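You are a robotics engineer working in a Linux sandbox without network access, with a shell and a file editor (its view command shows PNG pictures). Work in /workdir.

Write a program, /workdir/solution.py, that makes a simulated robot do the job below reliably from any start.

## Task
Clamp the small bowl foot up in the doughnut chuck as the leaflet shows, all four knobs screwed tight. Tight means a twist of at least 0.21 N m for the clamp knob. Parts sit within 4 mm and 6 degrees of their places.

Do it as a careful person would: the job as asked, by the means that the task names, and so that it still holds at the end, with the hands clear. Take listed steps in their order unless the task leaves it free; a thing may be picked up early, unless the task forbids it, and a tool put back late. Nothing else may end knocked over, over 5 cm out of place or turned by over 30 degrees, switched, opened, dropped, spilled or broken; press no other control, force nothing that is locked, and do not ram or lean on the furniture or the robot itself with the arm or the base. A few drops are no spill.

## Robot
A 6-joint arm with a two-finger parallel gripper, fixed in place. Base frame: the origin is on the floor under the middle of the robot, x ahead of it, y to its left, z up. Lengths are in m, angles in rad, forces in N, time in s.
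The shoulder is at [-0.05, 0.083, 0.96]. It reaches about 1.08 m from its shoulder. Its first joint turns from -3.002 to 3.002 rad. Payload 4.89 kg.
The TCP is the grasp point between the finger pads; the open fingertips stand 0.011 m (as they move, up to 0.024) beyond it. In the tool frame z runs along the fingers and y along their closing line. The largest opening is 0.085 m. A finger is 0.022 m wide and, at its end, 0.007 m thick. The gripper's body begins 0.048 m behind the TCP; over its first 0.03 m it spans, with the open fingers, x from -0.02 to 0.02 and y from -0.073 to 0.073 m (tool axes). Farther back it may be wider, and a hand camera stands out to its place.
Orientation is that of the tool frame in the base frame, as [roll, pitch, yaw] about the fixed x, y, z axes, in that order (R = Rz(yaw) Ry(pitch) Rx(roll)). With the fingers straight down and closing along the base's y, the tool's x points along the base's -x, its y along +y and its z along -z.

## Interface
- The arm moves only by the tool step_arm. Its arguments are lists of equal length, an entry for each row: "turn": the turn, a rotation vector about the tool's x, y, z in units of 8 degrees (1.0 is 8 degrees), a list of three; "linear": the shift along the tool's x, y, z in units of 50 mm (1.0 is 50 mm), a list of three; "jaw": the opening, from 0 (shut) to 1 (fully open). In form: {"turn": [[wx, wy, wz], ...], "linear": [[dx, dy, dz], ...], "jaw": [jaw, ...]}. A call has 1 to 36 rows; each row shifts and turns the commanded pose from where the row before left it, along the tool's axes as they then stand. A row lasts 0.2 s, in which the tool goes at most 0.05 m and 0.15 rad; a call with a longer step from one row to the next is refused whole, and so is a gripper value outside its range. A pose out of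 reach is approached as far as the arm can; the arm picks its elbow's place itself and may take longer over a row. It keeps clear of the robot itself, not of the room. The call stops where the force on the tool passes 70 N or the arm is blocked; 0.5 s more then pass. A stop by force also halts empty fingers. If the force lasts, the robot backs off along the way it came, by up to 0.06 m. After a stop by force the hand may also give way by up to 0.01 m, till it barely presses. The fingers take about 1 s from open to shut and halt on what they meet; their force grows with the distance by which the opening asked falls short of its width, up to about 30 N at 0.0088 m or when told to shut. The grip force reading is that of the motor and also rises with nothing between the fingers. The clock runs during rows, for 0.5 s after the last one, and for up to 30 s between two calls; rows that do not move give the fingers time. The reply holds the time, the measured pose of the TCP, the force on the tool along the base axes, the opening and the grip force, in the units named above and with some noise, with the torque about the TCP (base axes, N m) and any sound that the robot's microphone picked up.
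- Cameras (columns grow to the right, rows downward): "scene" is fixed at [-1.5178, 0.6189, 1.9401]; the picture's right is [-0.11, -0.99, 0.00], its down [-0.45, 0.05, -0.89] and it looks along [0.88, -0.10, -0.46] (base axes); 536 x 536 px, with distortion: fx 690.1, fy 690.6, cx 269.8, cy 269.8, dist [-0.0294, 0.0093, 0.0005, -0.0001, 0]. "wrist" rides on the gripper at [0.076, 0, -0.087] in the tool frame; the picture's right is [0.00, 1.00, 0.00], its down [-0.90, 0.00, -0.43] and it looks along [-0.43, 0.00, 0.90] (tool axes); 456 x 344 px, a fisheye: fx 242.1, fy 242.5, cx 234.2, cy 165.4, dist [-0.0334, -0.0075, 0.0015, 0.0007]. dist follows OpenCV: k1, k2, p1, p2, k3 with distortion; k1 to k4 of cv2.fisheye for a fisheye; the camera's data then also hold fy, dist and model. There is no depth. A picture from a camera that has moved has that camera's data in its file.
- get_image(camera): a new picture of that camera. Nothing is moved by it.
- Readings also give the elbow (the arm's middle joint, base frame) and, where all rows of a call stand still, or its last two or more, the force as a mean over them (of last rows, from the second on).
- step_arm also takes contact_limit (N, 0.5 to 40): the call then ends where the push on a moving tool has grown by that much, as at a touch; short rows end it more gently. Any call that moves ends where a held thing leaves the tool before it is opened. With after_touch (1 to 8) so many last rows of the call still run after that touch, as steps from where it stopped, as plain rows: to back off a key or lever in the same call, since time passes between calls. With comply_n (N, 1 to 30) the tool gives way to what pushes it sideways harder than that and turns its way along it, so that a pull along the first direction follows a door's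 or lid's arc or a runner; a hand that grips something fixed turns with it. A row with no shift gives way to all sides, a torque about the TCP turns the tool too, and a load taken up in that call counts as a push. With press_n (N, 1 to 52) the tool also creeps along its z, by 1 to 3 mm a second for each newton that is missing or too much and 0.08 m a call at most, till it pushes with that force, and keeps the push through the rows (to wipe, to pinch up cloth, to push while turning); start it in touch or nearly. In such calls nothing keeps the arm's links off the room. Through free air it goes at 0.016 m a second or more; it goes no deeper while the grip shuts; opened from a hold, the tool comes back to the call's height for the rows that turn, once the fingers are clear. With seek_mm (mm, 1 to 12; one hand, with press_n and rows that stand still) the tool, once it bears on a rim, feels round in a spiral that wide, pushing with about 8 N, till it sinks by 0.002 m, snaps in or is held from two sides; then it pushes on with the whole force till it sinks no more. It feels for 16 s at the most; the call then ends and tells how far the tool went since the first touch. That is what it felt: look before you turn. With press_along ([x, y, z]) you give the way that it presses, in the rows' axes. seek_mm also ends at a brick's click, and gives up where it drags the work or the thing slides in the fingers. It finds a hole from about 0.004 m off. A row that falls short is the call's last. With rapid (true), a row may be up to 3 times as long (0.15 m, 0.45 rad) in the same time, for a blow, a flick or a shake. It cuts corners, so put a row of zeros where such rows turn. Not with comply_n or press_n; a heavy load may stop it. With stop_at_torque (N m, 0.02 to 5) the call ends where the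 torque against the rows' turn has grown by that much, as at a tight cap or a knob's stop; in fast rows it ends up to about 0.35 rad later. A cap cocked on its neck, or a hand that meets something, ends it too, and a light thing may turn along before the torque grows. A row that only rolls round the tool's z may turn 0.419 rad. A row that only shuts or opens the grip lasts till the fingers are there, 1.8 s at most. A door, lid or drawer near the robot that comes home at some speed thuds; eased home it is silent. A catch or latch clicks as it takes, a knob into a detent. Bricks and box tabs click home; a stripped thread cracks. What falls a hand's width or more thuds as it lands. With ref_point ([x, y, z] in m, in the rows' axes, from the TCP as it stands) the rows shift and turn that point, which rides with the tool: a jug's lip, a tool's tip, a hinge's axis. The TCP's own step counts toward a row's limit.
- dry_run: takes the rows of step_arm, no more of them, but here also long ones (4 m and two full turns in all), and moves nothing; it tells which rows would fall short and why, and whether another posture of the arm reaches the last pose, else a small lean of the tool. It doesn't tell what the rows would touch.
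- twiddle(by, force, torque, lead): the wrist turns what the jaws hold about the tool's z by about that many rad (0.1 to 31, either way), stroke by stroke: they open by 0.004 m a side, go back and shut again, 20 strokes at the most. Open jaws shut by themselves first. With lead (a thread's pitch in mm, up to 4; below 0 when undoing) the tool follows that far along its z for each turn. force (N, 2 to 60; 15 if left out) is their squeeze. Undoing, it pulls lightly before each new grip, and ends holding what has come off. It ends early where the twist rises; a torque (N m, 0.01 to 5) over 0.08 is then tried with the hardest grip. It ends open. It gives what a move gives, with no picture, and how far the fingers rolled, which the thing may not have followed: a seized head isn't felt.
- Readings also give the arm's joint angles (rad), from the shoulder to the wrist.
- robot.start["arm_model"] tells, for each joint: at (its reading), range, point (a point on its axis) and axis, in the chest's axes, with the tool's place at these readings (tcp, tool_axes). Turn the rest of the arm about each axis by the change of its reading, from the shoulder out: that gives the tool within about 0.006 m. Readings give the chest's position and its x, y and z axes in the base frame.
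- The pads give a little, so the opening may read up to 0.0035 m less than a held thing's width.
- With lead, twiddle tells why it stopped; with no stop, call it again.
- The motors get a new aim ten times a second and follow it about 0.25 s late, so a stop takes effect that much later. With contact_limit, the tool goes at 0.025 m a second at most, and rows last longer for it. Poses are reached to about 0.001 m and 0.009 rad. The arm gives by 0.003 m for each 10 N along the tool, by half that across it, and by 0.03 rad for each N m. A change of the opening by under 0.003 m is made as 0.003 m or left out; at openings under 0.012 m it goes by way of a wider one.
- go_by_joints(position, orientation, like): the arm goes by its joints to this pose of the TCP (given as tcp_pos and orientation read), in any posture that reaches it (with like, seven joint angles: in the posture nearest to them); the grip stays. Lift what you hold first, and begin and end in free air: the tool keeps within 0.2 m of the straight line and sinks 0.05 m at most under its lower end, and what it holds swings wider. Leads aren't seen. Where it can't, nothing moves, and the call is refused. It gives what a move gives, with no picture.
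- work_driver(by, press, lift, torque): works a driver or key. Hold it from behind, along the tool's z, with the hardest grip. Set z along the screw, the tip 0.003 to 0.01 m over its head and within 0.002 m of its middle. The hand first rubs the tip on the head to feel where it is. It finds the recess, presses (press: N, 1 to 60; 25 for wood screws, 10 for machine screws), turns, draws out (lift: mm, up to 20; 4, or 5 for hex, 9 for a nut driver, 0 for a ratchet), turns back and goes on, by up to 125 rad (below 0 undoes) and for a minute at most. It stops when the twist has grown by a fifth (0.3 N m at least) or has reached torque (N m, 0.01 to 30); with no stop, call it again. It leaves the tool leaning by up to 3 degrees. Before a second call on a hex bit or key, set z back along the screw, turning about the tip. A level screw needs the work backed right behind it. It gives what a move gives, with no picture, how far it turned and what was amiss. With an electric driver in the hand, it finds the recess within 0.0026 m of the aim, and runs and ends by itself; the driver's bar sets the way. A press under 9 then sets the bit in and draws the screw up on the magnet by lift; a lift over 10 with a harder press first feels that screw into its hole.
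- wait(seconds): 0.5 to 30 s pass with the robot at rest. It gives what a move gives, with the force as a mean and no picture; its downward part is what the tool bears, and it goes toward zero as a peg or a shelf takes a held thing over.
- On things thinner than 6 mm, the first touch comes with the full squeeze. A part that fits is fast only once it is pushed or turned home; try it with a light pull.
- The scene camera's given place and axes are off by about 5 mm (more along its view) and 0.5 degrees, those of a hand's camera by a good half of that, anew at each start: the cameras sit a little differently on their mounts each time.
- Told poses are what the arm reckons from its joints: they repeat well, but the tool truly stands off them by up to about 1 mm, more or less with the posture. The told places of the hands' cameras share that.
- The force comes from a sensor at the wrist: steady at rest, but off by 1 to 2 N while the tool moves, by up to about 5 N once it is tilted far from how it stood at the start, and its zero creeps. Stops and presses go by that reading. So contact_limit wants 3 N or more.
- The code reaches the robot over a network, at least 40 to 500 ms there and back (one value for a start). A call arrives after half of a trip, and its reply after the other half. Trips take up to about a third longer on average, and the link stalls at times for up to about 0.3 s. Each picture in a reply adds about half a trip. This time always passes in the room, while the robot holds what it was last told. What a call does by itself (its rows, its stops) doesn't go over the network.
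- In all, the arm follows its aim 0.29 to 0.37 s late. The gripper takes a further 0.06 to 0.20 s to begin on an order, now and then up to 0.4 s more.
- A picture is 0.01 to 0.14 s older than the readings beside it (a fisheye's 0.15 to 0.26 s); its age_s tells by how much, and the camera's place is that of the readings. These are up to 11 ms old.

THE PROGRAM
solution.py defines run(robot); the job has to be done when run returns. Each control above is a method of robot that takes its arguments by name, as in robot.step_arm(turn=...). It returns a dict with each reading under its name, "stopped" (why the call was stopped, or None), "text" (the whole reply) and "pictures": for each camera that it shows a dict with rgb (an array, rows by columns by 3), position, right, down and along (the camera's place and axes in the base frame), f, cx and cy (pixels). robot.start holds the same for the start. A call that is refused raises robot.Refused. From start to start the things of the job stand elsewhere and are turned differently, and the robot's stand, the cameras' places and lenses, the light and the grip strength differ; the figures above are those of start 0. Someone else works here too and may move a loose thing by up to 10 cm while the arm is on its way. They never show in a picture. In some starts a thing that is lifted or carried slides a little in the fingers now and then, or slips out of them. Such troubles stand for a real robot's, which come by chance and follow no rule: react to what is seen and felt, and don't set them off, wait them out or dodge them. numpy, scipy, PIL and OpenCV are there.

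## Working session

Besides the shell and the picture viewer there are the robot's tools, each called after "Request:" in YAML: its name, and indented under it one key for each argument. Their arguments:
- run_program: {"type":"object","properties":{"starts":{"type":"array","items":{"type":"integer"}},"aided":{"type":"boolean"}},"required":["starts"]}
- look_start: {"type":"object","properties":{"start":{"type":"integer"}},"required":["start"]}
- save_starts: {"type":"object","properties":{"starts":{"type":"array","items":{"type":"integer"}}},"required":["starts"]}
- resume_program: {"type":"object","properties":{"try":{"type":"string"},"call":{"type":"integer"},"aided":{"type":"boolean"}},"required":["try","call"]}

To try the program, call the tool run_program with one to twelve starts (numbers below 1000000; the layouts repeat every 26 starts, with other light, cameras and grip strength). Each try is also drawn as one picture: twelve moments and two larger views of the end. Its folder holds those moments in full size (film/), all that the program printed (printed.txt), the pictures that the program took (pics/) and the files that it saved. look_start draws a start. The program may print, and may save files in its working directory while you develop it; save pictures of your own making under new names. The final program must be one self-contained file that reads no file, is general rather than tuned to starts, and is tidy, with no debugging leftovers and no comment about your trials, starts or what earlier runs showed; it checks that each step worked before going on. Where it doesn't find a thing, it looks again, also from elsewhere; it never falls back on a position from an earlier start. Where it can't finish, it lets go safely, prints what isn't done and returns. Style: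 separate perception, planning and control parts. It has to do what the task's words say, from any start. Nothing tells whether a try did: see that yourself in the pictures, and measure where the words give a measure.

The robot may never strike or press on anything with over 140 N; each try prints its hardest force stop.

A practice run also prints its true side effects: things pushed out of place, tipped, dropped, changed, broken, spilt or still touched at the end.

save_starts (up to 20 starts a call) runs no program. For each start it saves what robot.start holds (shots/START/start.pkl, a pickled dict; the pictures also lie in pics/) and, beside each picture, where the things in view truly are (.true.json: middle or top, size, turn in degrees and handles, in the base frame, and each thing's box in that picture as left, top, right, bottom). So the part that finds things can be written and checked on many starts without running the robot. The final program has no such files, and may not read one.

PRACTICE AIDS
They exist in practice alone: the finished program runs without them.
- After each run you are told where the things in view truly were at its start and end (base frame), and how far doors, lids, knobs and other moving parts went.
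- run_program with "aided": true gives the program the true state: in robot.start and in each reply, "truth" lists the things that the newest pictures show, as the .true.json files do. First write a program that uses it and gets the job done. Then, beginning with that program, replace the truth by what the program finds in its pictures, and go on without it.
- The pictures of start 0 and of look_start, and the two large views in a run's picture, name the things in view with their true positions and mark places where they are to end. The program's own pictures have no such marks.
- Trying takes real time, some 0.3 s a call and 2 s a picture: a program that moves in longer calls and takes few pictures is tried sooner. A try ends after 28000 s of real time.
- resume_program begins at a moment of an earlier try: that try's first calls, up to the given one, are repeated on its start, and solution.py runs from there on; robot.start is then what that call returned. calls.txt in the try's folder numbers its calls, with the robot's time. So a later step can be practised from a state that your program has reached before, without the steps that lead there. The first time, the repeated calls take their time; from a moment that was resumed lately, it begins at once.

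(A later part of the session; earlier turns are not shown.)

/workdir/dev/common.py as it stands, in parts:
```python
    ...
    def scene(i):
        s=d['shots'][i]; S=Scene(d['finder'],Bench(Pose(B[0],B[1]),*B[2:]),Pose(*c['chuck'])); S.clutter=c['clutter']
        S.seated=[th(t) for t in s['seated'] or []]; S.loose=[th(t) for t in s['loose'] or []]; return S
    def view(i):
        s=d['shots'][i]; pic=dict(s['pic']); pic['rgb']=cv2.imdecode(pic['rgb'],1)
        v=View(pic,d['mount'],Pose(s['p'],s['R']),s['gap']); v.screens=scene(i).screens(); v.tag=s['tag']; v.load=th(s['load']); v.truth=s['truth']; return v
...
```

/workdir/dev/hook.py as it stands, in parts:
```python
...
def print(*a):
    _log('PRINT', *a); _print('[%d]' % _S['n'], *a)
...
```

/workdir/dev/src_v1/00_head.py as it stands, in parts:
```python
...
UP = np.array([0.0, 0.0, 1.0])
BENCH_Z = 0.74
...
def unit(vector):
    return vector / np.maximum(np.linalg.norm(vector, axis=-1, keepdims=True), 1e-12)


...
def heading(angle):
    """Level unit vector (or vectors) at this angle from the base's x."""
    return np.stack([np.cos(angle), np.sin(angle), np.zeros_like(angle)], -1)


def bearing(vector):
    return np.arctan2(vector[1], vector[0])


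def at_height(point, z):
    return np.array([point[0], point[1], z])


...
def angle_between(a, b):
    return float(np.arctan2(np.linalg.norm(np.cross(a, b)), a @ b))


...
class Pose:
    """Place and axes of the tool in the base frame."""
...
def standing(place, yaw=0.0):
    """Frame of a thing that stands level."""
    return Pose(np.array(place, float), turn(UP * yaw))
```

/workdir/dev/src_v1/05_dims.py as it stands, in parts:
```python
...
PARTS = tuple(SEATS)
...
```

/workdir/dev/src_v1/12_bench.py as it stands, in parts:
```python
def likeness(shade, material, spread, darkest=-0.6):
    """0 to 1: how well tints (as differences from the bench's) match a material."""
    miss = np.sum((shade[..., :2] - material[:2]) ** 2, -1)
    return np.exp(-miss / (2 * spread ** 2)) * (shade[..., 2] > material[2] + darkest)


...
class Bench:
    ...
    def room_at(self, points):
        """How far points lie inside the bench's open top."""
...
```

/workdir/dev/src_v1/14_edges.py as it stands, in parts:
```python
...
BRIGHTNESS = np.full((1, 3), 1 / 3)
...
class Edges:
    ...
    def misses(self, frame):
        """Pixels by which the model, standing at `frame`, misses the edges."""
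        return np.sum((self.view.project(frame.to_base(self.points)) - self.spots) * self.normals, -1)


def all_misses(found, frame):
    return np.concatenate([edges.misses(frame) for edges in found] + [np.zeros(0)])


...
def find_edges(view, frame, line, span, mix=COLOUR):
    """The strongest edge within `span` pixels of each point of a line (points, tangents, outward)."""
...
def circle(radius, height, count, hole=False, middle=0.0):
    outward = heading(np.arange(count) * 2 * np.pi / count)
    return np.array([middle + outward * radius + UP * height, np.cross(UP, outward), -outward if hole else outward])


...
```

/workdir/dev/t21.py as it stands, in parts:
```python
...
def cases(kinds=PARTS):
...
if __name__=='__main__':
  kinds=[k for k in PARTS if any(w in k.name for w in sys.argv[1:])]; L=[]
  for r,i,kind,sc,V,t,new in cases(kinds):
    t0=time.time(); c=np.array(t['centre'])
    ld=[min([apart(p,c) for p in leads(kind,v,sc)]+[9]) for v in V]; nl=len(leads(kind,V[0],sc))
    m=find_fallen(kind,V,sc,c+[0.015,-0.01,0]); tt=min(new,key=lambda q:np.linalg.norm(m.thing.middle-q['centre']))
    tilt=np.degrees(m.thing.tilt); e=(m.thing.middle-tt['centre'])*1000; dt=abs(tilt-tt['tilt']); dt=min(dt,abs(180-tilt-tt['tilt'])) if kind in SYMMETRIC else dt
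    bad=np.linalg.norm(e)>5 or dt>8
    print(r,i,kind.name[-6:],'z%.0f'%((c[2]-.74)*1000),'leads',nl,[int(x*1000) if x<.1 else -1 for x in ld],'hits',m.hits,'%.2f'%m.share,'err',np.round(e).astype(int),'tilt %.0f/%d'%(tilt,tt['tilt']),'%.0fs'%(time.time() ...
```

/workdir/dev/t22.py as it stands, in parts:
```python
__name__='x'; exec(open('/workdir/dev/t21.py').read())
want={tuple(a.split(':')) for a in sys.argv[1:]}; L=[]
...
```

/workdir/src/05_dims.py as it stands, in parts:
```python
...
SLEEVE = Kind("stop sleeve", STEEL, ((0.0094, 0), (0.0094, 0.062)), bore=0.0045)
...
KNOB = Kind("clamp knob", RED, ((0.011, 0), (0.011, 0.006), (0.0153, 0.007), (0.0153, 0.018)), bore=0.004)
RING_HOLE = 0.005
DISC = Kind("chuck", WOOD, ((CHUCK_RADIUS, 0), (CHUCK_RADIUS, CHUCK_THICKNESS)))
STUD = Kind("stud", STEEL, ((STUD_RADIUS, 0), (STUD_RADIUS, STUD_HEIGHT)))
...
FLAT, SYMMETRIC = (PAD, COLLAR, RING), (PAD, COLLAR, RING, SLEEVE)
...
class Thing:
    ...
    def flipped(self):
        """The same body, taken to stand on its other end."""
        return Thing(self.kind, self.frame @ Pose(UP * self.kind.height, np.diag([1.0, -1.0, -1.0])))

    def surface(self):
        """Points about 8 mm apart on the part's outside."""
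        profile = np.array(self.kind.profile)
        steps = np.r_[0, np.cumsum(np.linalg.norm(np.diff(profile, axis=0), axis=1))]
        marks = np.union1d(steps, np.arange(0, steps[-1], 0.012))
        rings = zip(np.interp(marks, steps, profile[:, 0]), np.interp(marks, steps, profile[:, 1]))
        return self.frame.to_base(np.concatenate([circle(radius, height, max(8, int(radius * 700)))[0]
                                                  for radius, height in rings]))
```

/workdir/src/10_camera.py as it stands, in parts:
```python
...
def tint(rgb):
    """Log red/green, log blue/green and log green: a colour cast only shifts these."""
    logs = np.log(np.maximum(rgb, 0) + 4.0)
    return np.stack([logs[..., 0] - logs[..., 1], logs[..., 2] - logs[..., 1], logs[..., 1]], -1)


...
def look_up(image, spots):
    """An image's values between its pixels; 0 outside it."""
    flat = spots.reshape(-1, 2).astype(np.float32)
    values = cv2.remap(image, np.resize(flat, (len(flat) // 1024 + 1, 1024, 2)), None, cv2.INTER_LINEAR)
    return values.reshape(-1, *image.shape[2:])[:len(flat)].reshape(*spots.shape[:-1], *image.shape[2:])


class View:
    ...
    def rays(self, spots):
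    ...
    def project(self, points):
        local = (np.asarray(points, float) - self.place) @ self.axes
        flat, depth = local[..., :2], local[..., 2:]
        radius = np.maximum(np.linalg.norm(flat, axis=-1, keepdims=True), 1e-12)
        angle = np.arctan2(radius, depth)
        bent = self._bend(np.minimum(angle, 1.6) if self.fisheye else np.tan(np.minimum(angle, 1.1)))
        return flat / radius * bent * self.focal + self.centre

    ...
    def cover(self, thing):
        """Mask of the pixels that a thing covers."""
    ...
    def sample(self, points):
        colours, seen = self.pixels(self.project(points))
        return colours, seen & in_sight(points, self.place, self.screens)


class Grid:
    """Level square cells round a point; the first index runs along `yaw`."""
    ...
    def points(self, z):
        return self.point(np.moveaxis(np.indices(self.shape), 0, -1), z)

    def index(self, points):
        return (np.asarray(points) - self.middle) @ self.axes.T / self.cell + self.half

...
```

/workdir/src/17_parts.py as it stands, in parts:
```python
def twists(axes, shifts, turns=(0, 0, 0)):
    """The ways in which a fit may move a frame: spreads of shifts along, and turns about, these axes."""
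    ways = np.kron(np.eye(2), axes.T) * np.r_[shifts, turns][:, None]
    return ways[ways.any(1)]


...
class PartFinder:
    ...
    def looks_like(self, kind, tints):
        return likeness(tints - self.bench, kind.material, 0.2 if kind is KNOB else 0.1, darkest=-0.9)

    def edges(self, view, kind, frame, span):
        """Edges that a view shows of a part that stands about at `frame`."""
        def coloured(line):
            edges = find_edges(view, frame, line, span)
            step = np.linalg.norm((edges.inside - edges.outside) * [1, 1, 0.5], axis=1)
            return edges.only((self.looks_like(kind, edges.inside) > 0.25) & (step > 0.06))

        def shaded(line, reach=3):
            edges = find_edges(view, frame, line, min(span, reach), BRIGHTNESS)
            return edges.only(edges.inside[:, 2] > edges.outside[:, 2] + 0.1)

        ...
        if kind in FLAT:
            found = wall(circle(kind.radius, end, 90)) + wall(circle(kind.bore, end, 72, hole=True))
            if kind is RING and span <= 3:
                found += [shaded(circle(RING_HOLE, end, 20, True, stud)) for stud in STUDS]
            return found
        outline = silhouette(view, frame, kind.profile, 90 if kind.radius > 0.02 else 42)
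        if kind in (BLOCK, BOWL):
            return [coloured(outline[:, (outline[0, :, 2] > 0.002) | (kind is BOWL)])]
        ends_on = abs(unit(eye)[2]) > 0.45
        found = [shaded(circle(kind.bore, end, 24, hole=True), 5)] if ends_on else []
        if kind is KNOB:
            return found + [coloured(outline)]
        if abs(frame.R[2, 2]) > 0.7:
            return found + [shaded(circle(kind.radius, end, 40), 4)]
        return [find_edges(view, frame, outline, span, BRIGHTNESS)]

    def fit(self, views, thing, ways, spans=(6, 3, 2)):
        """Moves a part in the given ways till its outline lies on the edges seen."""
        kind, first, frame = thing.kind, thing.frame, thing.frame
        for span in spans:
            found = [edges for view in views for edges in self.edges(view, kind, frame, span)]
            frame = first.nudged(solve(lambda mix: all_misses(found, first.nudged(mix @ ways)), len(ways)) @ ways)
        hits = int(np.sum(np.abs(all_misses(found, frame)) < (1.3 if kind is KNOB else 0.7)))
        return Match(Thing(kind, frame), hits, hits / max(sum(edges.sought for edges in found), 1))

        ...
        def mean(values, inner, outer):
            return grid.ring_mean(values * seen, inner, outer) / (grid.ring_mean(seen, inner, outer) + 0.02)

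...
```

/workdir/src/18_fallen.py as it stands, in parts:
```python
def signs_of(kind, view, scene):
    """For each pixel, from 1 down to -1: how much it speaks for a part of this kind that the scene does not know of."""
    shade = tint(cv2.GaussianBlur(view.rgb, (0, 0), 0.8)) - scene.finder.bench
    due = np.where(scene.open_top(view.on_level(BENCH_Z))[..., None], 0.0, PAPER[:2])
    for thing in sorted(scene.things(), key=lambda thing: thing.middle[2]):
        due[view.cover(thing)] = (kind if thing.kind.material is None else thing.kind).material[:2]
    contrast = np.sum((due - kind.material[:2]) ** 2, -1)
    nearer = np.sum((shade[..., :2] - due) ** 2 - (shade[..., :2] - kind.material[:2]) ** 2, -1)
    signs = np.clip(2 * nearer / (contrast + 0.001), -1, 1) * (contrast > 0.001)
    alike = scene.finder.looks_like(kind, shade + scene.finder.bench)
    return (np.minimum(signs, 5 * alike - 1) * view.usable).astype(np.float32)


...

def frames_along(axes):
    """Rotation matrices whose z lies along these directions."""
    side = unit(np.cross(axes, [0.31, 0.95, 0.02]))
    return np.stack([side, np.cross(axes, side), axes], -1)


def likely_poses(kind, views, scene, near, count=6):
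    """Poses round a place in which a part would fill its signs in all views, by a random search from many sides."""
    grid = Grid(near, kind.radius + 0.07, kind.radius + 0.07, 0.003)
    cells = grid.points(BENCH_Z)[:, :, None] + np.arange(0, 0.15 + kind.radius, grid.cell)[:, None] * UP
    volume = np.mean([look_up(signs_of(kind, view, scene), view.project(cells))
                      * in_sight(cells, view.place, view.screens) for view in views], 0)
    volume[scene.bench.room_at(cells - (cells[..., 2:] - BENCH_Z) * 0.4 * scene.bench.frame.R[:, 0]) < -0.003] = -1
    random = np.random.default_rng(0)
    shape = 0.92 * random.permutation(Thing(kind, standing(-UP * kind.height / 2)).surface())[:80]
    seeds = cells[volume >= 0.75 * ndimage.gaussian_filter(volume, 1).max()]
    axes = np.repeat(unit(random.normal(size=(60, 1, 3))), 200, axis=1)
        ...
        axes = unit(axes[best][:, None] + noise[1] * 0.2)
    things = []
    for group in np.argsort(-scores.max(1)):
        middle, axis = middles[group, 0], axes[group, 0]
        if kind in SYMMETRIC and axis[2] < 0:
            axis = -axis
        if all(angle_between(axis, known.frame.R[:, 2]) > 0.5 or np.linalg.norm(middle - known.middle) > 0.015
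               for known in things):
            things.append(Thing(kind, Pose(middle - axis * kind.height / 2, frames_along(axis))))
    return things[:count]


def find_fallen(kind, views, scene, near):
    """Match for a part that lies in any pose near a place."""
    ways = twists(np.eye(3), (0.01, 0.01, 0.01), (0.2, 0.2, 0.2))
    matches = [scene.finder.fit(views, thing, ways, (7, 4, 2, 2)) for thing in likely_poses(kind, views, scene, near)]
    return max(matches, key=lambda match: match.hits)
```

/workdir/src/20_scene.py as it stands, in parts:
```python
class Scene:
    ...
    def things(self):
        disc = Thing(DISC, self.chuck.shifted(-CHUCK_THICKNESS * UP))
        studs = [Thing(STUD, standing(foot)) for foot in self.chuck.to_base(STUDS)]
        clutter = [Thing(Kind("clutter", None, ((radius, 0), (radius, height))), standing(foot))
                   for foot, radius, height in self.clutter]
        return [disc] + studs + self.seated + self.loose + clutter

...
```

View /workdir/view/a.png

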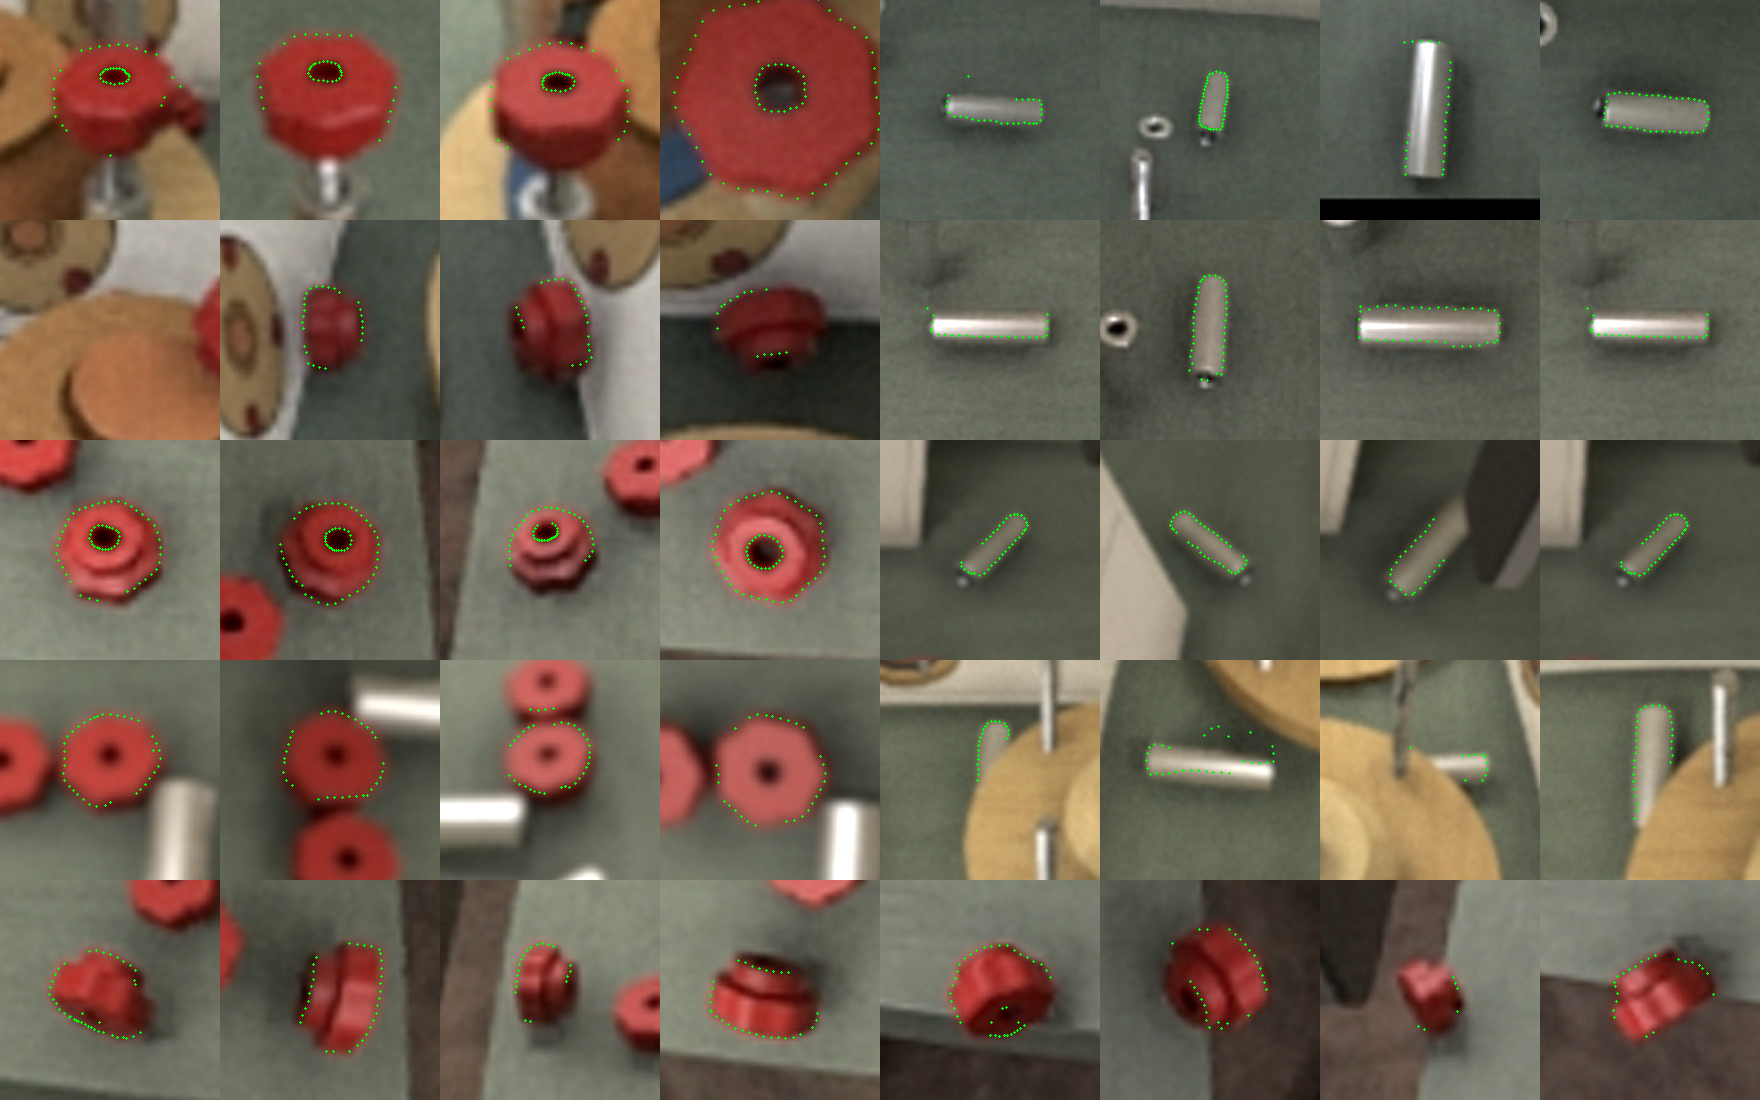

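```bash
cd /workdir && export OMP_NUM_THREADS=1 OPENBLAS_NUM_THREADS=1; python3 - <<'E'
p='src/17_parts.py'; s=open(p).read()
s=s.replace('''        return likeness(tints - self.bench, kind.material, 0.2 if kind is KNOB else 0.1, darkest=-0.9)
''','''        shade = tints - self.bench
        if kind is KNOB:
            # Red keeps its hue but not its depth in shade and gloss.
            return np.clip(np.minimum(shade[..., 0] + shade[..., 1] - 0.35, shade[..., 0] - 0.3) / 0.3, 0, 1)
        return likeness(shade, kind.material, 0.1, darkest=-0.9)
''')
s=s.replace('''        ends_on = abs(unit(eye)[2]) > 0.45
        found = [shaded(circle(kind.bore, end, 24, hole=True), 5)] if ends_on else []
        if kind is KNOB:
            return found + [coloured(outline)]
''','''        facing = unit(eye - UP * end)[2] * (1 if end else -1) > 0.4
        if kind is KNOB and facing and not end:
            return [coloured(outline), shaded(circle(KNOB_MOUTH, 0.0, 24, hole=True), 5),
                    shaded(circle(kind.profile[0][0], 0.0, 16))]
        found = [shaded(circle(kind.bore, end, 24, hole=True), 5)] if facing else []
        if kind is KNOB:
            return found + [coloured(outline)]
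''')
s=s.replace('''        hits = int(np.sum(np.abs(all_misses(found, frame)) < (1.3 if kind is KNOB else 0.7)))
''','''        # The knob's outline has lobes that its model lacks.
        hits = sum(int(np.sum(np.abs(edges.misses(frame)) < np.where(
            (kind is KNOB) & (np.linalg.norm(edges.points[:, :2], axis=1) > 0.012), 1.3, 0.7))) for edges in found)
''')
open(p,'w').write(s)
p='src/05_dims.py'; s=open(p).read()
s=s.replace("RING_HOLE = 0.005\n","RING_HOLE, KNOB_MOUTH = 0.005, 0.0052\n")
s=s.replace('''    def surface(self):''','''    def resting(self):
        """Its stable poses on the bench at about this place."""
        kind, place, yaw = self.kind, at_height(self.middle, BENCH_Z), bearing(self.frame.R[:, 2])
        upright = Thing(kind, standing(place))
        spins = {KNOB: np.arange(8) * np.pi / 4, SLEEVE: (0, 0.3, -0.3)}.get(kind, ())
        lying = [along(kind, place + UP * kind.radius, heading(yaw + spin)) for spin in spins]
        return [upright] + [upright.flipped()] * (kind not in SYMMETRIC) + lying

    def surface(self):''')
s+='''

def frames_along(axes):
    """Rotation matrices whose z lies along these directions."""
    side = unit(np.cross(axes, [0.31, 0.95, 0.02]))
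    return np.stack([side, np.cross(axes, side), axes], -1)


def along(kind, middle, axis):
    return Thing(kind, Pose(middle - axis * kind.height / 2, frames_along(axis)))
'''
open(p,'w').write(s)
p='src/18_fallen.py'; s=open(p).read()
i=s.index("def frames_along"); j=s.index("def likely_poses"); s=s[:i]+s[j:]
s=s.replace("things.append(Thing(kind, Pose(middle - axis * kind.height / 2, frames_along(axis))))","things.append(along(kind, middle, axis))")
s=s.replace("    return things[:count]","    return things[:count], scores.max()")
s=s.replace("grid = Grid(near, kind.radius + 0.07, kind.radius + 0.07, 0.003)","grid = Grid(near, kind.radius + 0.08, kind.radius + 0.08, 0.003)")
s=s.replace('''        due[view.cover(thing)] = (kind if thing.kind.material is None else thing.kind).material[:2]
''','''        material = kind.material if thing.kind.material is None else thing.kind.material
        due[ndimage.binary_dilation(view.cover(thing), iterations=3 if material is kind.material else 1)] = material[:2]
''')
i=s.index("    ways = twists"); s=s[:i]+'''    things, fill = likely_poses(kind, views, scene, near)
    things += [thing.flipped() for thing in things[:3] if kind not in SYMMETRIC]
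    free, level = twists(np.eye(3), (0.01,) * 3, (0.2,) * 3), twists(np.eye(3), (0.01, 0.01, 0), (0, 0, 0.2))
    best = max((scene.finder.fit(views, thing, free, (7, 4, 2, 2)) for thing in things), key=lambda match: match.hits)
    if min(thing.surface()[:, 2].min() for thing in (things[0], best.thing)) < BENCH_Z + 0.008:
        resting = max((scene.finder.fit(views, thing, level, (7, 4, 2, 2)) for thing in things[0].resting()),
                      key=lambda match: match.hits)
        if resting.hits > (0.5 if kind is SLEEVE else 0.85) * best.hits:
            best = resting
    best.fill = fill
    return best
'''
open(p,'w').write(s)
p='dev/t21.py'; s=open(p).read()
s=s.replace("'%.2f'%m.share,","'%.2f fill %.2f'%(m.share,m.fill),").replace("'leads',nl,[int(x*1000) if x<.1 else -1 for x in ld],","'L',nl,int(sum(x<.1 for x in ld)),")
open(p,'w').write(s)
E
(python3 dev/t21.py knob block bowl > /tmp/k.txt 2>&1 &  python3 dev/t21.py sleeve ring collar > /tmp/s.txt 2>&1; wait); cat /tmp/k.txt /tmp/s.txt
```

```text
64 44 p knob z127 L 1 4 hits 225 0.89 fill 0.87 err [2 0 1] tilt 2/0 3s 
64 50 p knob z9 L 1 4 hits 202 0.80 fill 0.69 err [ 2 -1  0] tilt 0/180 3s BAD
64 62 p knob z147 L 1 3 hits 126 0.55 fill 0.88 err [0 1 6] tilt 137/0 3s BAD
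65 54 p knob z131 L 1 4 hits 231 0.92 fill 0.85 err [-1 -2  1] tilt 28/24 3s 
65 60 p knob z16 L 1 4 hits 90 0.83 fill 0.54 err [ 0 -2 -1] tilt 90/90 2s 
65 66 p knob z16 L 1 0 hits 0 0.00 fill 0.00 err [-64 -45 128] tilt 28/90 2s BAD
65 72 p knob z16 L 2 2 hits 104 0.44 fill 0.40 err [-1 -6 -1] tilt 90/90 3s BAD
66 11  block z31 L 4 4 hits 79 0.55 fill 0.74 err [ -8   1 -11] tilt 180/14 2s BAD
66 23 bowl z95 L 1 4 hits 334 0.93 fill 0.84 err [ 1 -1  1] tilt 166/166 2s 
66 60 p knob z9 L 1 1 hits 64 0.97 fill 0.92 err [1 0 0] tilt 0/0 1s 
67 16 bowl z86 L 1 4 hits 288 0.80 fill 0.96 err [0 1 0] tilt 0/0 2s 
67 56 p knob z9 L 1 4 hits 235 0.73 fill 0.71 err [0 1 0] tilt 180/180 2s 
67 62 p knob z9 L 1 4 hits 203 0.94 fill 0.70 err [0 1 0] tilt 0/0 2s 
67 68 p knob z9 L 2 4 hits 221 0.86 fill 0.83 err [0 1 0] tilt 0/0 2s 
67 74 p knob z9 L 2 4 hits 233 0.90 fill 0.88 err [0 0 0] tilt 0/0 2s 
68 20 bowl z30 L 1 4 hits 312 0.87 fill 0.88 err [1 0 0] tilt 0/0 3s 
68 61 p knob z9 L 1 4 hits 217 0.83 fill 0.78 err [1 0 0] tilt 0/0 2s 
68 73 p knob z9 L 1 4 hits 233 0.90 fill 0.84 err [ 1 -1  0] tilt 0/0 3s 
68 79 p knob z16 L 1 4 hits 220 0.86 fill 0.82 err [0 0 0] tilt 0/0 3s 
69 14 bowl z30 L 1 3 hits 259 0.98 fill 0.75 err [1 0 0] tilt 0/0 3s 
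69 51 p knob z9 L 1 3 hits 97 0.66 fill 0.35 err [0 0 0] tilt 180/180 3s 
69 57 p knob z65 L 2 4 hits 115 0.45 fill 0.48 err [-1 -3 -1] tilt 114/180 2s BAD
70 56 p knob z16 L 1 4 hits 117 0.84 fill 0.71 err [-2  1 -1] tilt 90/90 3s 
70 62 p knob z9 L 2 4 hits 223 0.85 fill 0.88 err [-2  0  0] tilt 0/0 3s 
70 68 p knob z15 L 3 4 hits 213 0.96 fill 0.87 err [-1  0  1] tilt 58/56 3s 
70 74 p knob z9 L 4 2 hits 150 0.64 fill 0.46 err [-2  1  0] tilt 180/180 3s 
71 24 bowl z89 L 1 4 hits 310 0.86 fill 0.82 err [ 1 -1  1] tilt 171/172 3s 
71 65 p knob z16 L 2 4 hits 134 0.86 fill 0.37 err [ 2 -1 -1] tilt 90/92 2s 
71 71 p knob z21 L 3 4 hits 226 0.87 fill 0.84 err [ 2 -1  1] tilt 6/0 2s 
64 38 p ring z65 L 1 4 hits 438 0.51 fill 0.70 err [2 0 0] tilt 42/41 6s 
65 24 sleeve z9 L 1 4 hits 87 0.52 fill 0.31 err [-1 -1  0] tilt 90/90 2s 
65 30 sleeve z9 L 2 4 hits 116 0.69 fill 0.43 err [ 0 -2  2] tilt 92/90 2s 
65 36 sleeve z31 L 3 4 hits 232 0.91 fill 0.06 err [-1 -1  0] tilt 0/180 2s 
65 42 sleeve z31 L 4 4 hits 40 0.25 fill 0.22 err [11 98 61] tilt 49/0 2s BAD
65 48 p ring z37 L 1 4 hits 452 0.63 fill 0.78 err [-1 -1  0] tilt 20/20 6s 
66 11  block z31 L 4 4 hits 79 0.55 fill 0.74 err [ -8   1 -11] tilt 180/14 2s BAD
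66 29 collar z91 L 3 4 hits 202 0.40 fill 0.43 err [ 0 -1  1] tilt 45/134 3s 
66 35 sleeve z9 L 1 0 hits 43 0.51 fill 0.01 err [30 -6 48] tilt 75/90 1s BAD
66 41 sleeve z31 L 4 3 hits 194 0.76 fill 0.02 err [0 0 0] tilt 2/0 2s 
66 48 sleeve z9 L 4 4 hits 105 0.62 fill 0.46 err [ 3 -1  2] tilt 89/90 2s 
66 54 p ring z36 L 1 4 hits 445 0.58 fill 0.87 err [ 1 -1  0] tilt 19/19 4s 
67 22 collar z4 L 2 4 hits 407 1.00 fill 0.92 err [0 0 0] tilt 0/0 3s 
67 28 sleeve z9 L 1 3 hits 59 0.47 fill 0.45 err [0 1 0] tilt 90/90 2s 
67 33 sleeve z9 L 2 4 hits 80 0.51 fill 0.44 err [0 2 0] tilt 90/90 2s 
67 39 sleeve z9 L 3 3 hits 39 0.39 fill 0.37 err [ 8 -1  0] tilt 90/90 1s BAD
67 44 sleeve z87 L 3 2 hits 171 0.67 fill -0.00 err [-1  1  0] tilt 1/0 2s 
67 50 p ring z85 L 2 3 hits 108 0.12 fill 0.52 err [ 2  7 -7] tilt 68/64 4s BAD
68 26 collar z4 L 1 4 hits 409 1.00 fill 0.90 err [1 0 0] tilt 0/0 3s 
68 32 sleeve z9 L 3 4 hits 125 0.74 fill 0.65 err [2 0 3] tilt 90/90 2s 
68 38 sleeve z9 L 4 4 hits 109 0.65 fill 0.70 err [ 1 -2  4] tilt 92/90 2s 
68 44 sleeve z87 L 4 4 hits 220 0.86 fill 0.34 err [ 0 -1  0] tilt 1/0 2s 
68 50 sleeve z9 L 4 3 hits 68 0.64 fill 0.35 err [ 4 -1  4] tilt 81/90 2s BAD
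68 55 p ring z6 L 2 4 hits 527 0.90 fill 0.82 err [1 0 0] tilt 0/180 5s 
69 20 collar z81 L 3 4 hits 320 0.80 fill 0.87 err [ 1 -1 -1] tilt 26/29 3s 
69 26 sleeve z9 L 4 4 hits 72 0.53 fill 0.38 err [1 0 0] tilt 90/90 2s 
69 32 sleeve z9 L 6 4 hits 44 0.28 fill 0.71 err [-62  37   0] tilt 90/90 2s BAD
69 38 sleeve z31 L 4 4 hits 226 0.88 fill 0.21 err [2 1 0] tilt 4/0 2s 
70 20 collar z4 L 2 4 hits 392 1.00 fill 0.93 err [-1  0  0] tilt 0/0 4s 
70 32 sleeve z87 L 1 3 hits 178 0.70 fill 0.20 err [-1  3  0] tilt 4/0 2s 
70 38 sleeve z31 L 2 4 hits 197 0.77 fill 0.18 err [-2  0  0] tilt 1/0 2s 
70 44 sleeve z31 L 5 1 hits 44 0.35 fill 0.00 err [ -2 -38  49] tilt 76/0 2s BAD
70 50 p ring z6 L 1 4 hits 543 0.96 fill 0.81 err [-1  0  0] tilt 0/180 6s 
71 30 collar z17 L 3 4 hits 392 1.00 fill 0.97 err [ 3  0 -1] tilt 17/17 3s 
71 36 sleeve z50 L 3 4 hits 204 0.80 fill 0.02 err [2 0 0] tilt 4/0 2s 
71 42 sleeve z31 L 3 4 hits 32 0.24 fill 0.28 err [60 32 61] tilt 71/0 2s BAD
71 48 sleeve z9 L 3 3 hits 49 0.35 fill 0.25 err [-12  24  17] tilt 75/90 2s BAD
71 54 sleeve z31 L 3 4 hits 178 0.70 fill -0.17 err [ 1 -2  0] tilt 0/0 2s 
71 59 p ring z6 L 1 4 hits 597 0.82 fill 0.83 err [ 2 -1  0] tilt 0/0 4s 
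```

```bash
cd /workdir && export OMP_NUM_THREADS=1 OPENBLAS_NUM_THREADS=1; python3 - <<'E'
p='src/18_fallen.py'; s=open(p).read()
i=s.index("def likely_poses"); s=s[:i]+'''class Traces:
    """The space round a place, valued by how much several views speak for an unknown part of one kind in it."""

    CELL = 0.003

    def __init__(self, kind, views, scene, near):
        self.kind, self.views, self.finder, self.random = kind, views, scene.finder, np.random.default_rng(0)
        floor = Grid(near, kind.radius + 0.08, kind.radius + 0.08, self.CELL).points(BENCH_Z)
        rise = np.arange(0, 0.15 + kind.radius, self.CELL)[:, None]
        self.cells = floor[:, :, None] + rise * UP
        seen = [view.sample(self.cells)[1] for view in views]
        signs = [look_up(signs_of(kind, view, scene), view.project(self.cells)) for view in views]
        self.values = np.sum(np.multiply(signs, seen), 0) / np.maximum(np.sum(seen, 0), 3)
        # A leaflet leans back, and its drawings are no parts.
        self.values[scene.bench.room_at(self.cells - 0.4 * rise * scene.bench.frame.R[:, 0]) < -0.003] = -1
        self.shape = 0.92 * self.random.permutation(along(kind, 0 * UP, UP).surface())[:80]

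    def fill(self, middles, axes):
        """Mean value on the surface of parts in these poses."""
        points = middles[..., None, :] + self.shape @ np.swapaxes(frames_along(axes), -1, -2)
        index = np.moveaxis(points - self.cells[0, 0, 0], -1, 0) / self.CELL
        return ndimage.map_coordinates(self.values, index, order=1, cval=-1).mean(-1)

    def likely_poses(self):
        """Distinct poses that fill well, the best first: a random search from many directions of the axis."""
        kind, random, size = self.kind, self.random, (80, 150)
        smooth = ndimage.gaussian_filter(self.values, 1)
        seeds = self.cells[smooth >= smooth.max() - 0.2]
        axes = np.repeat(unit(random.normal(size=(size[0], 1, 3))), size[1], axis=1)
        middles = random.choice(seeds, size) - np.einsum("...ij,...j", frames_along(axes), random.choice(self.shape, size))
        for spread in np.geomspace(1, 0.12, 8):
            best = np.arange(size[0]), self.fill(middles, axes).argmax(1)
            noise = random.normal(size=(2, *size, 3)) * spread * (np.arange(size[1]) > 0)[:, None]
            middles = middles[best][:, None] + noise[0] * (0.003 + 0.1 * kind.radius)
            axes = unit(axes[best][:, None] + noise[1] * (0.2 if kind in SYMMETRIC else 0.03))
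        things = []
        for group in np.argsort(-self.fill(middles[:, 0], axes[:, 0])):
            middle, axis = middles[group, 0], axes[group, 0]
            axis = -axis if kind in SYMMETRIC and axis[2] < 0 else axis
            if all(angle_between(axis, known.frame.R[:, 2]) > 0.4 or np.linalg.norm(middle - known.middle) > 0.015
                   for known in things):
                things.append(along(kind, middle, axis))
        return things[:4 if kind in SYMMETRIC else 30]

    def best_fit(self, things, ways):
        """The best of the fits from these poses: its worth, how well it fills, and the match."""
        matches = [self.finder.fit(self.views, thing, ways, (7, 4, 2, 2)) for thing in things]
        fills = [self.fill(match.thing.middle, match.thing.frame.R[:, 2]) for match in matches]
        return max(((match.hits * (fill + 0.5), fill, match) for match, fill in zip(matches, fills)),
                   key=lambda found: found[0])

    def part(self):
        """The part in whatever pose it lies, or None."""
        things = self.likely_poses()
        worth, fill, match = self.best_fit(things, twists(np.eye(3), (0.01,) * 3, (0.2,) * 3))
        if things[0].surface()[:, 2].min() < BENCH_Z + 0.01:
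            resting = self.best_fit(things[0].resting(), twists(np.eye(3), (0.01, 0.01, 0), (0, 0, 0.2)))
            if resting[0] > (0.3 if self.kind is SLEEVE else 0.85) * worth:
                worth, fill, match = resting
        match.fill = fill
        return match
'''
open(p,'w').write(s)
p='dev/t21.py'; s=open(p).read()
s=s.replace("find_fallen(kind,V,sc,c+[0.015,-0.01,0])","Traces(kind,V,sc,c+[0.015,-0.01,0]).part()").replace("kinds=[k for k in PARTS if any(w in k.name for w in sys.argv[1:])]","kinds=[k for k in PARTS if k.name.split()[-1] in sys.argv[1:]]")
s=s.replace("    t0=time.time(); c=np.array(t['centre'])","    t0=time.time(); c=np.array(t['centre'])\n    if kind is SLEEVE and abs(t['tilt']-90)>70: continue")
s=s.replace("    print(r,i,","    if bad or m.share<.6 or m.fill<.5: print(r,i,")
open(p,'w').write(s)
E
(python3 dev/t21.py knob block  > /tmp/k.txt 2>&1 &  python3 dev/t21.py sleeve ring collar bowl pad > /tmp/s.txt 2>&1; wait); cat /tmp/k.txt /tmp/s.txt
```

```text
64 50 p knob z9 L 1 4 hits 202 0.80 fill 0.61 err [ 2 -1  0] tilt 0/180 5s BAD
65 66 p knob z16 L 1 0 hits 0 0.00 fill 0.00 err [ 87   2 108] tilt 28/90 3s BAD
65 72 p knob z16 L 2 2 hits 109 0.74 fill 0.36 err [-1 -2  1] tilt 93/90 5s 
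66 60 p knob z9 L 1 1 hits 64 0.97 fill 0.27 err [1 0 0] tilt 0/0 2s 
69 51 p knob z9 L 1 3 hits 96 0.66 fill 0.45 err [0 0 0] tilt 180/180 5s 
69 57 p knob z65 L 2 4 hits 140 0.73 fill 0.45 err [ 0 -1  0] tilt 180/180 5s 
70 74 p knob z9 L 4 2 hits 147 0.79 fill 0.54 err [-1 -1  0] tilt 0/180 5s BAD
71 65 p knob z16 L 2 4 hits 134 0.86 fill 0.10 err [ 2 -1 -1] tilt 90/92 5s 
71 71 p knob z21 L 3 4 hits 236 0.91 fill 0.68 err [ 1 -1  1] tilt 8/0 5s BAD
64 38 p ring z65 L 1 4 hits 436 0.50 fill 0.70 err [2 0 0] tilt 42/41 6s 
65 24 sleeve z9 L 1 4 hits 86 0.52 fill 0.24 err [ 0 -1  0] tilt 90/90 2s 
65 30 sleeve z9 L 2 4 hits 53 0.32 fill 0.38 err [-1 -2  0] tilt 90/90 2s 
66 29 collar z91 L 3 4 hits 200 0.40 fill 0.37 err [ 0 -1  1] tilt 46/134 2s 
66 35 sleeve z9 L 1 0 hits 42 0.70 fill -0.18 err [69  8 39] tilt 82/90 2s BAD
66 48 sleeve z9 L 4 4 hits 47 0.28 fill 0.42 err [ 2 -1  0] tilt 90/90 2s 
66 54 p ring z36 L 1 4 hits 441 0.58 fill 0.94 err [ 1 -1  0] tilt 19/19 4s 
67 16 bowl z86 L 1 4 hits 219 0.75 fill 0.91 err [-7 -1 -1] tilt 18/0 4s BAD
67 28 sleeve z9 L 1 3 hits 59 0.47 fill 0.41 err [0 1 0] tilt 90/90 2s 
67 33 sleeve z9 L 2 4 hits 79 0.50 fill 0.46 err [0 2 0] tilt 90/90 2s 
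67 39 sleeve z9 L 3 3 hits 38 0.38 fill 0.17 err [ 8 -1  0] tilt 90/90 1s BAD
67 50 p ring z85 L 2 3 hits 159 0.18 fill 0.39 err [-3  3  8] tilt 67/64 4s BAD
68 32 sleeve z9 L 3 4 hits 47 0.28 fill 0.52 err [ 3 -1  0] tilt 90/90 2s 
68 38 sleeve z9 L 4 4 hits 42 0.25 fill 0.63 err [ 2 -1  0] tilt 90/90 2s 
68 50 sleeve z9 L 4 3 hits 34 0.32 fill 0.17 err [10 -1  0] tilt 90/90 2s BAD
69 26 sleeve z9 L 4 4 hits 72 0.53 fill 0.37 err [1 0 0] tilt 90/90 2s 
69 32 sleeve z9 L 6 4 hits 40 0.26 fill 0.24 err [-63  37   0] tilt 90/90 2s BAD
71 48 sleeve z9 L 3 3 hits 32 0.78 fill 0.12 err [ 2 -1  5] tilt 85/90 2s BAD
71 59 p ring z6 L 1 4 hits 393 0.54 fill 0.84 err [ 2 -1  0] tilt 0/0 4s 
```

```bash
cd /workdir && export OMP_NUM_THREADS=1 OPENBLAS_NUM_THREADS=1; cat > dev/t23.py <<'E'
__name__='x'; exec(open('/workdir/dev/t21.py').read())
for r,i,kind,sc,V,t,new in cases([KNOB]):
    c=np.array(t['centre'])
    if t['tilt'] not in(0,180) or abs(c[2]-.749)>.002: continue
    up=Thing(KNOB,standing(c-UP*0.009)); out=[]
    for v in V:
        if not v.sample(c[None]+UP*.01)[1][0]: continue
        ms=[sc.finder.fit([v],th,twists(np.eye(3),(0.01,0.01,0))) for th in (up,up.flipped())]
        top=ms[t['tilt']==180].thing.middle+UP*0.009
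        e=find_edges(v,standing(top),circle(0.0045,0,24,True),3,BRIGHTNESS); rays=v.rays(e.spots); P=v.place+rays*((top[2]-v.place[2])/rays[:,2])[:,None]
        # radial brightness profile
        prof=[np.median(tint(v.sample(top+circle(q,0,24)[0])[0])[:,0]*0+np.log(v.sample(top+circle(q,0,24)[0])[0][:,0]+4)) for q in (0,.003,.004,.005,.006,.008)]
        out.append('%.1f %d/%d'%(1000*np.median(np.linalg.norm(P-P.mean(0),axis=1)) if len(P) else 0,ms[0].hits,ms[1].hits))
    print(r,i,t['tilt'],' | '.join(out))
E
python3 dev/t23.py
```

```text
64 50 180 6.0 24/26 | 3.7 45/49 | 4.0 50/43 | 4.1 57/58
66 60 0 3.4 62/40
67 56 180 4.3 59/54 | 4.1 61/52 | 4.3 41/58 | 4.7 57/77
67 62 0 3.6 64/44 | 3.5 64/47 | 3.6 63/49
67 68 0 3.6 54/35 | 3.6 66/50 | 3.8 48/33 | 3.4 58/43
67 74 0 3.5 60/39 | 3.5 65/46 | 3.3 52/33 | 3.5 66/50
68 61 0 3.1 50/37 | 3.3 57/44 | 3.4 48/30 | 3.1 55/51
68 73 0 3.4 55/30 | 3.1 66/49 | 3.5 52/31 | 3.3 64/47
69 51 180 4.2 61/60 | 0.0 18/31
70 62 0 3.4 54/32 | 3.7 61/42 | 3.4 48/29 | 3.4 60/48
70 74 180 4.4 47/52 | 1.7 40/51 | 4.3 48/48
```

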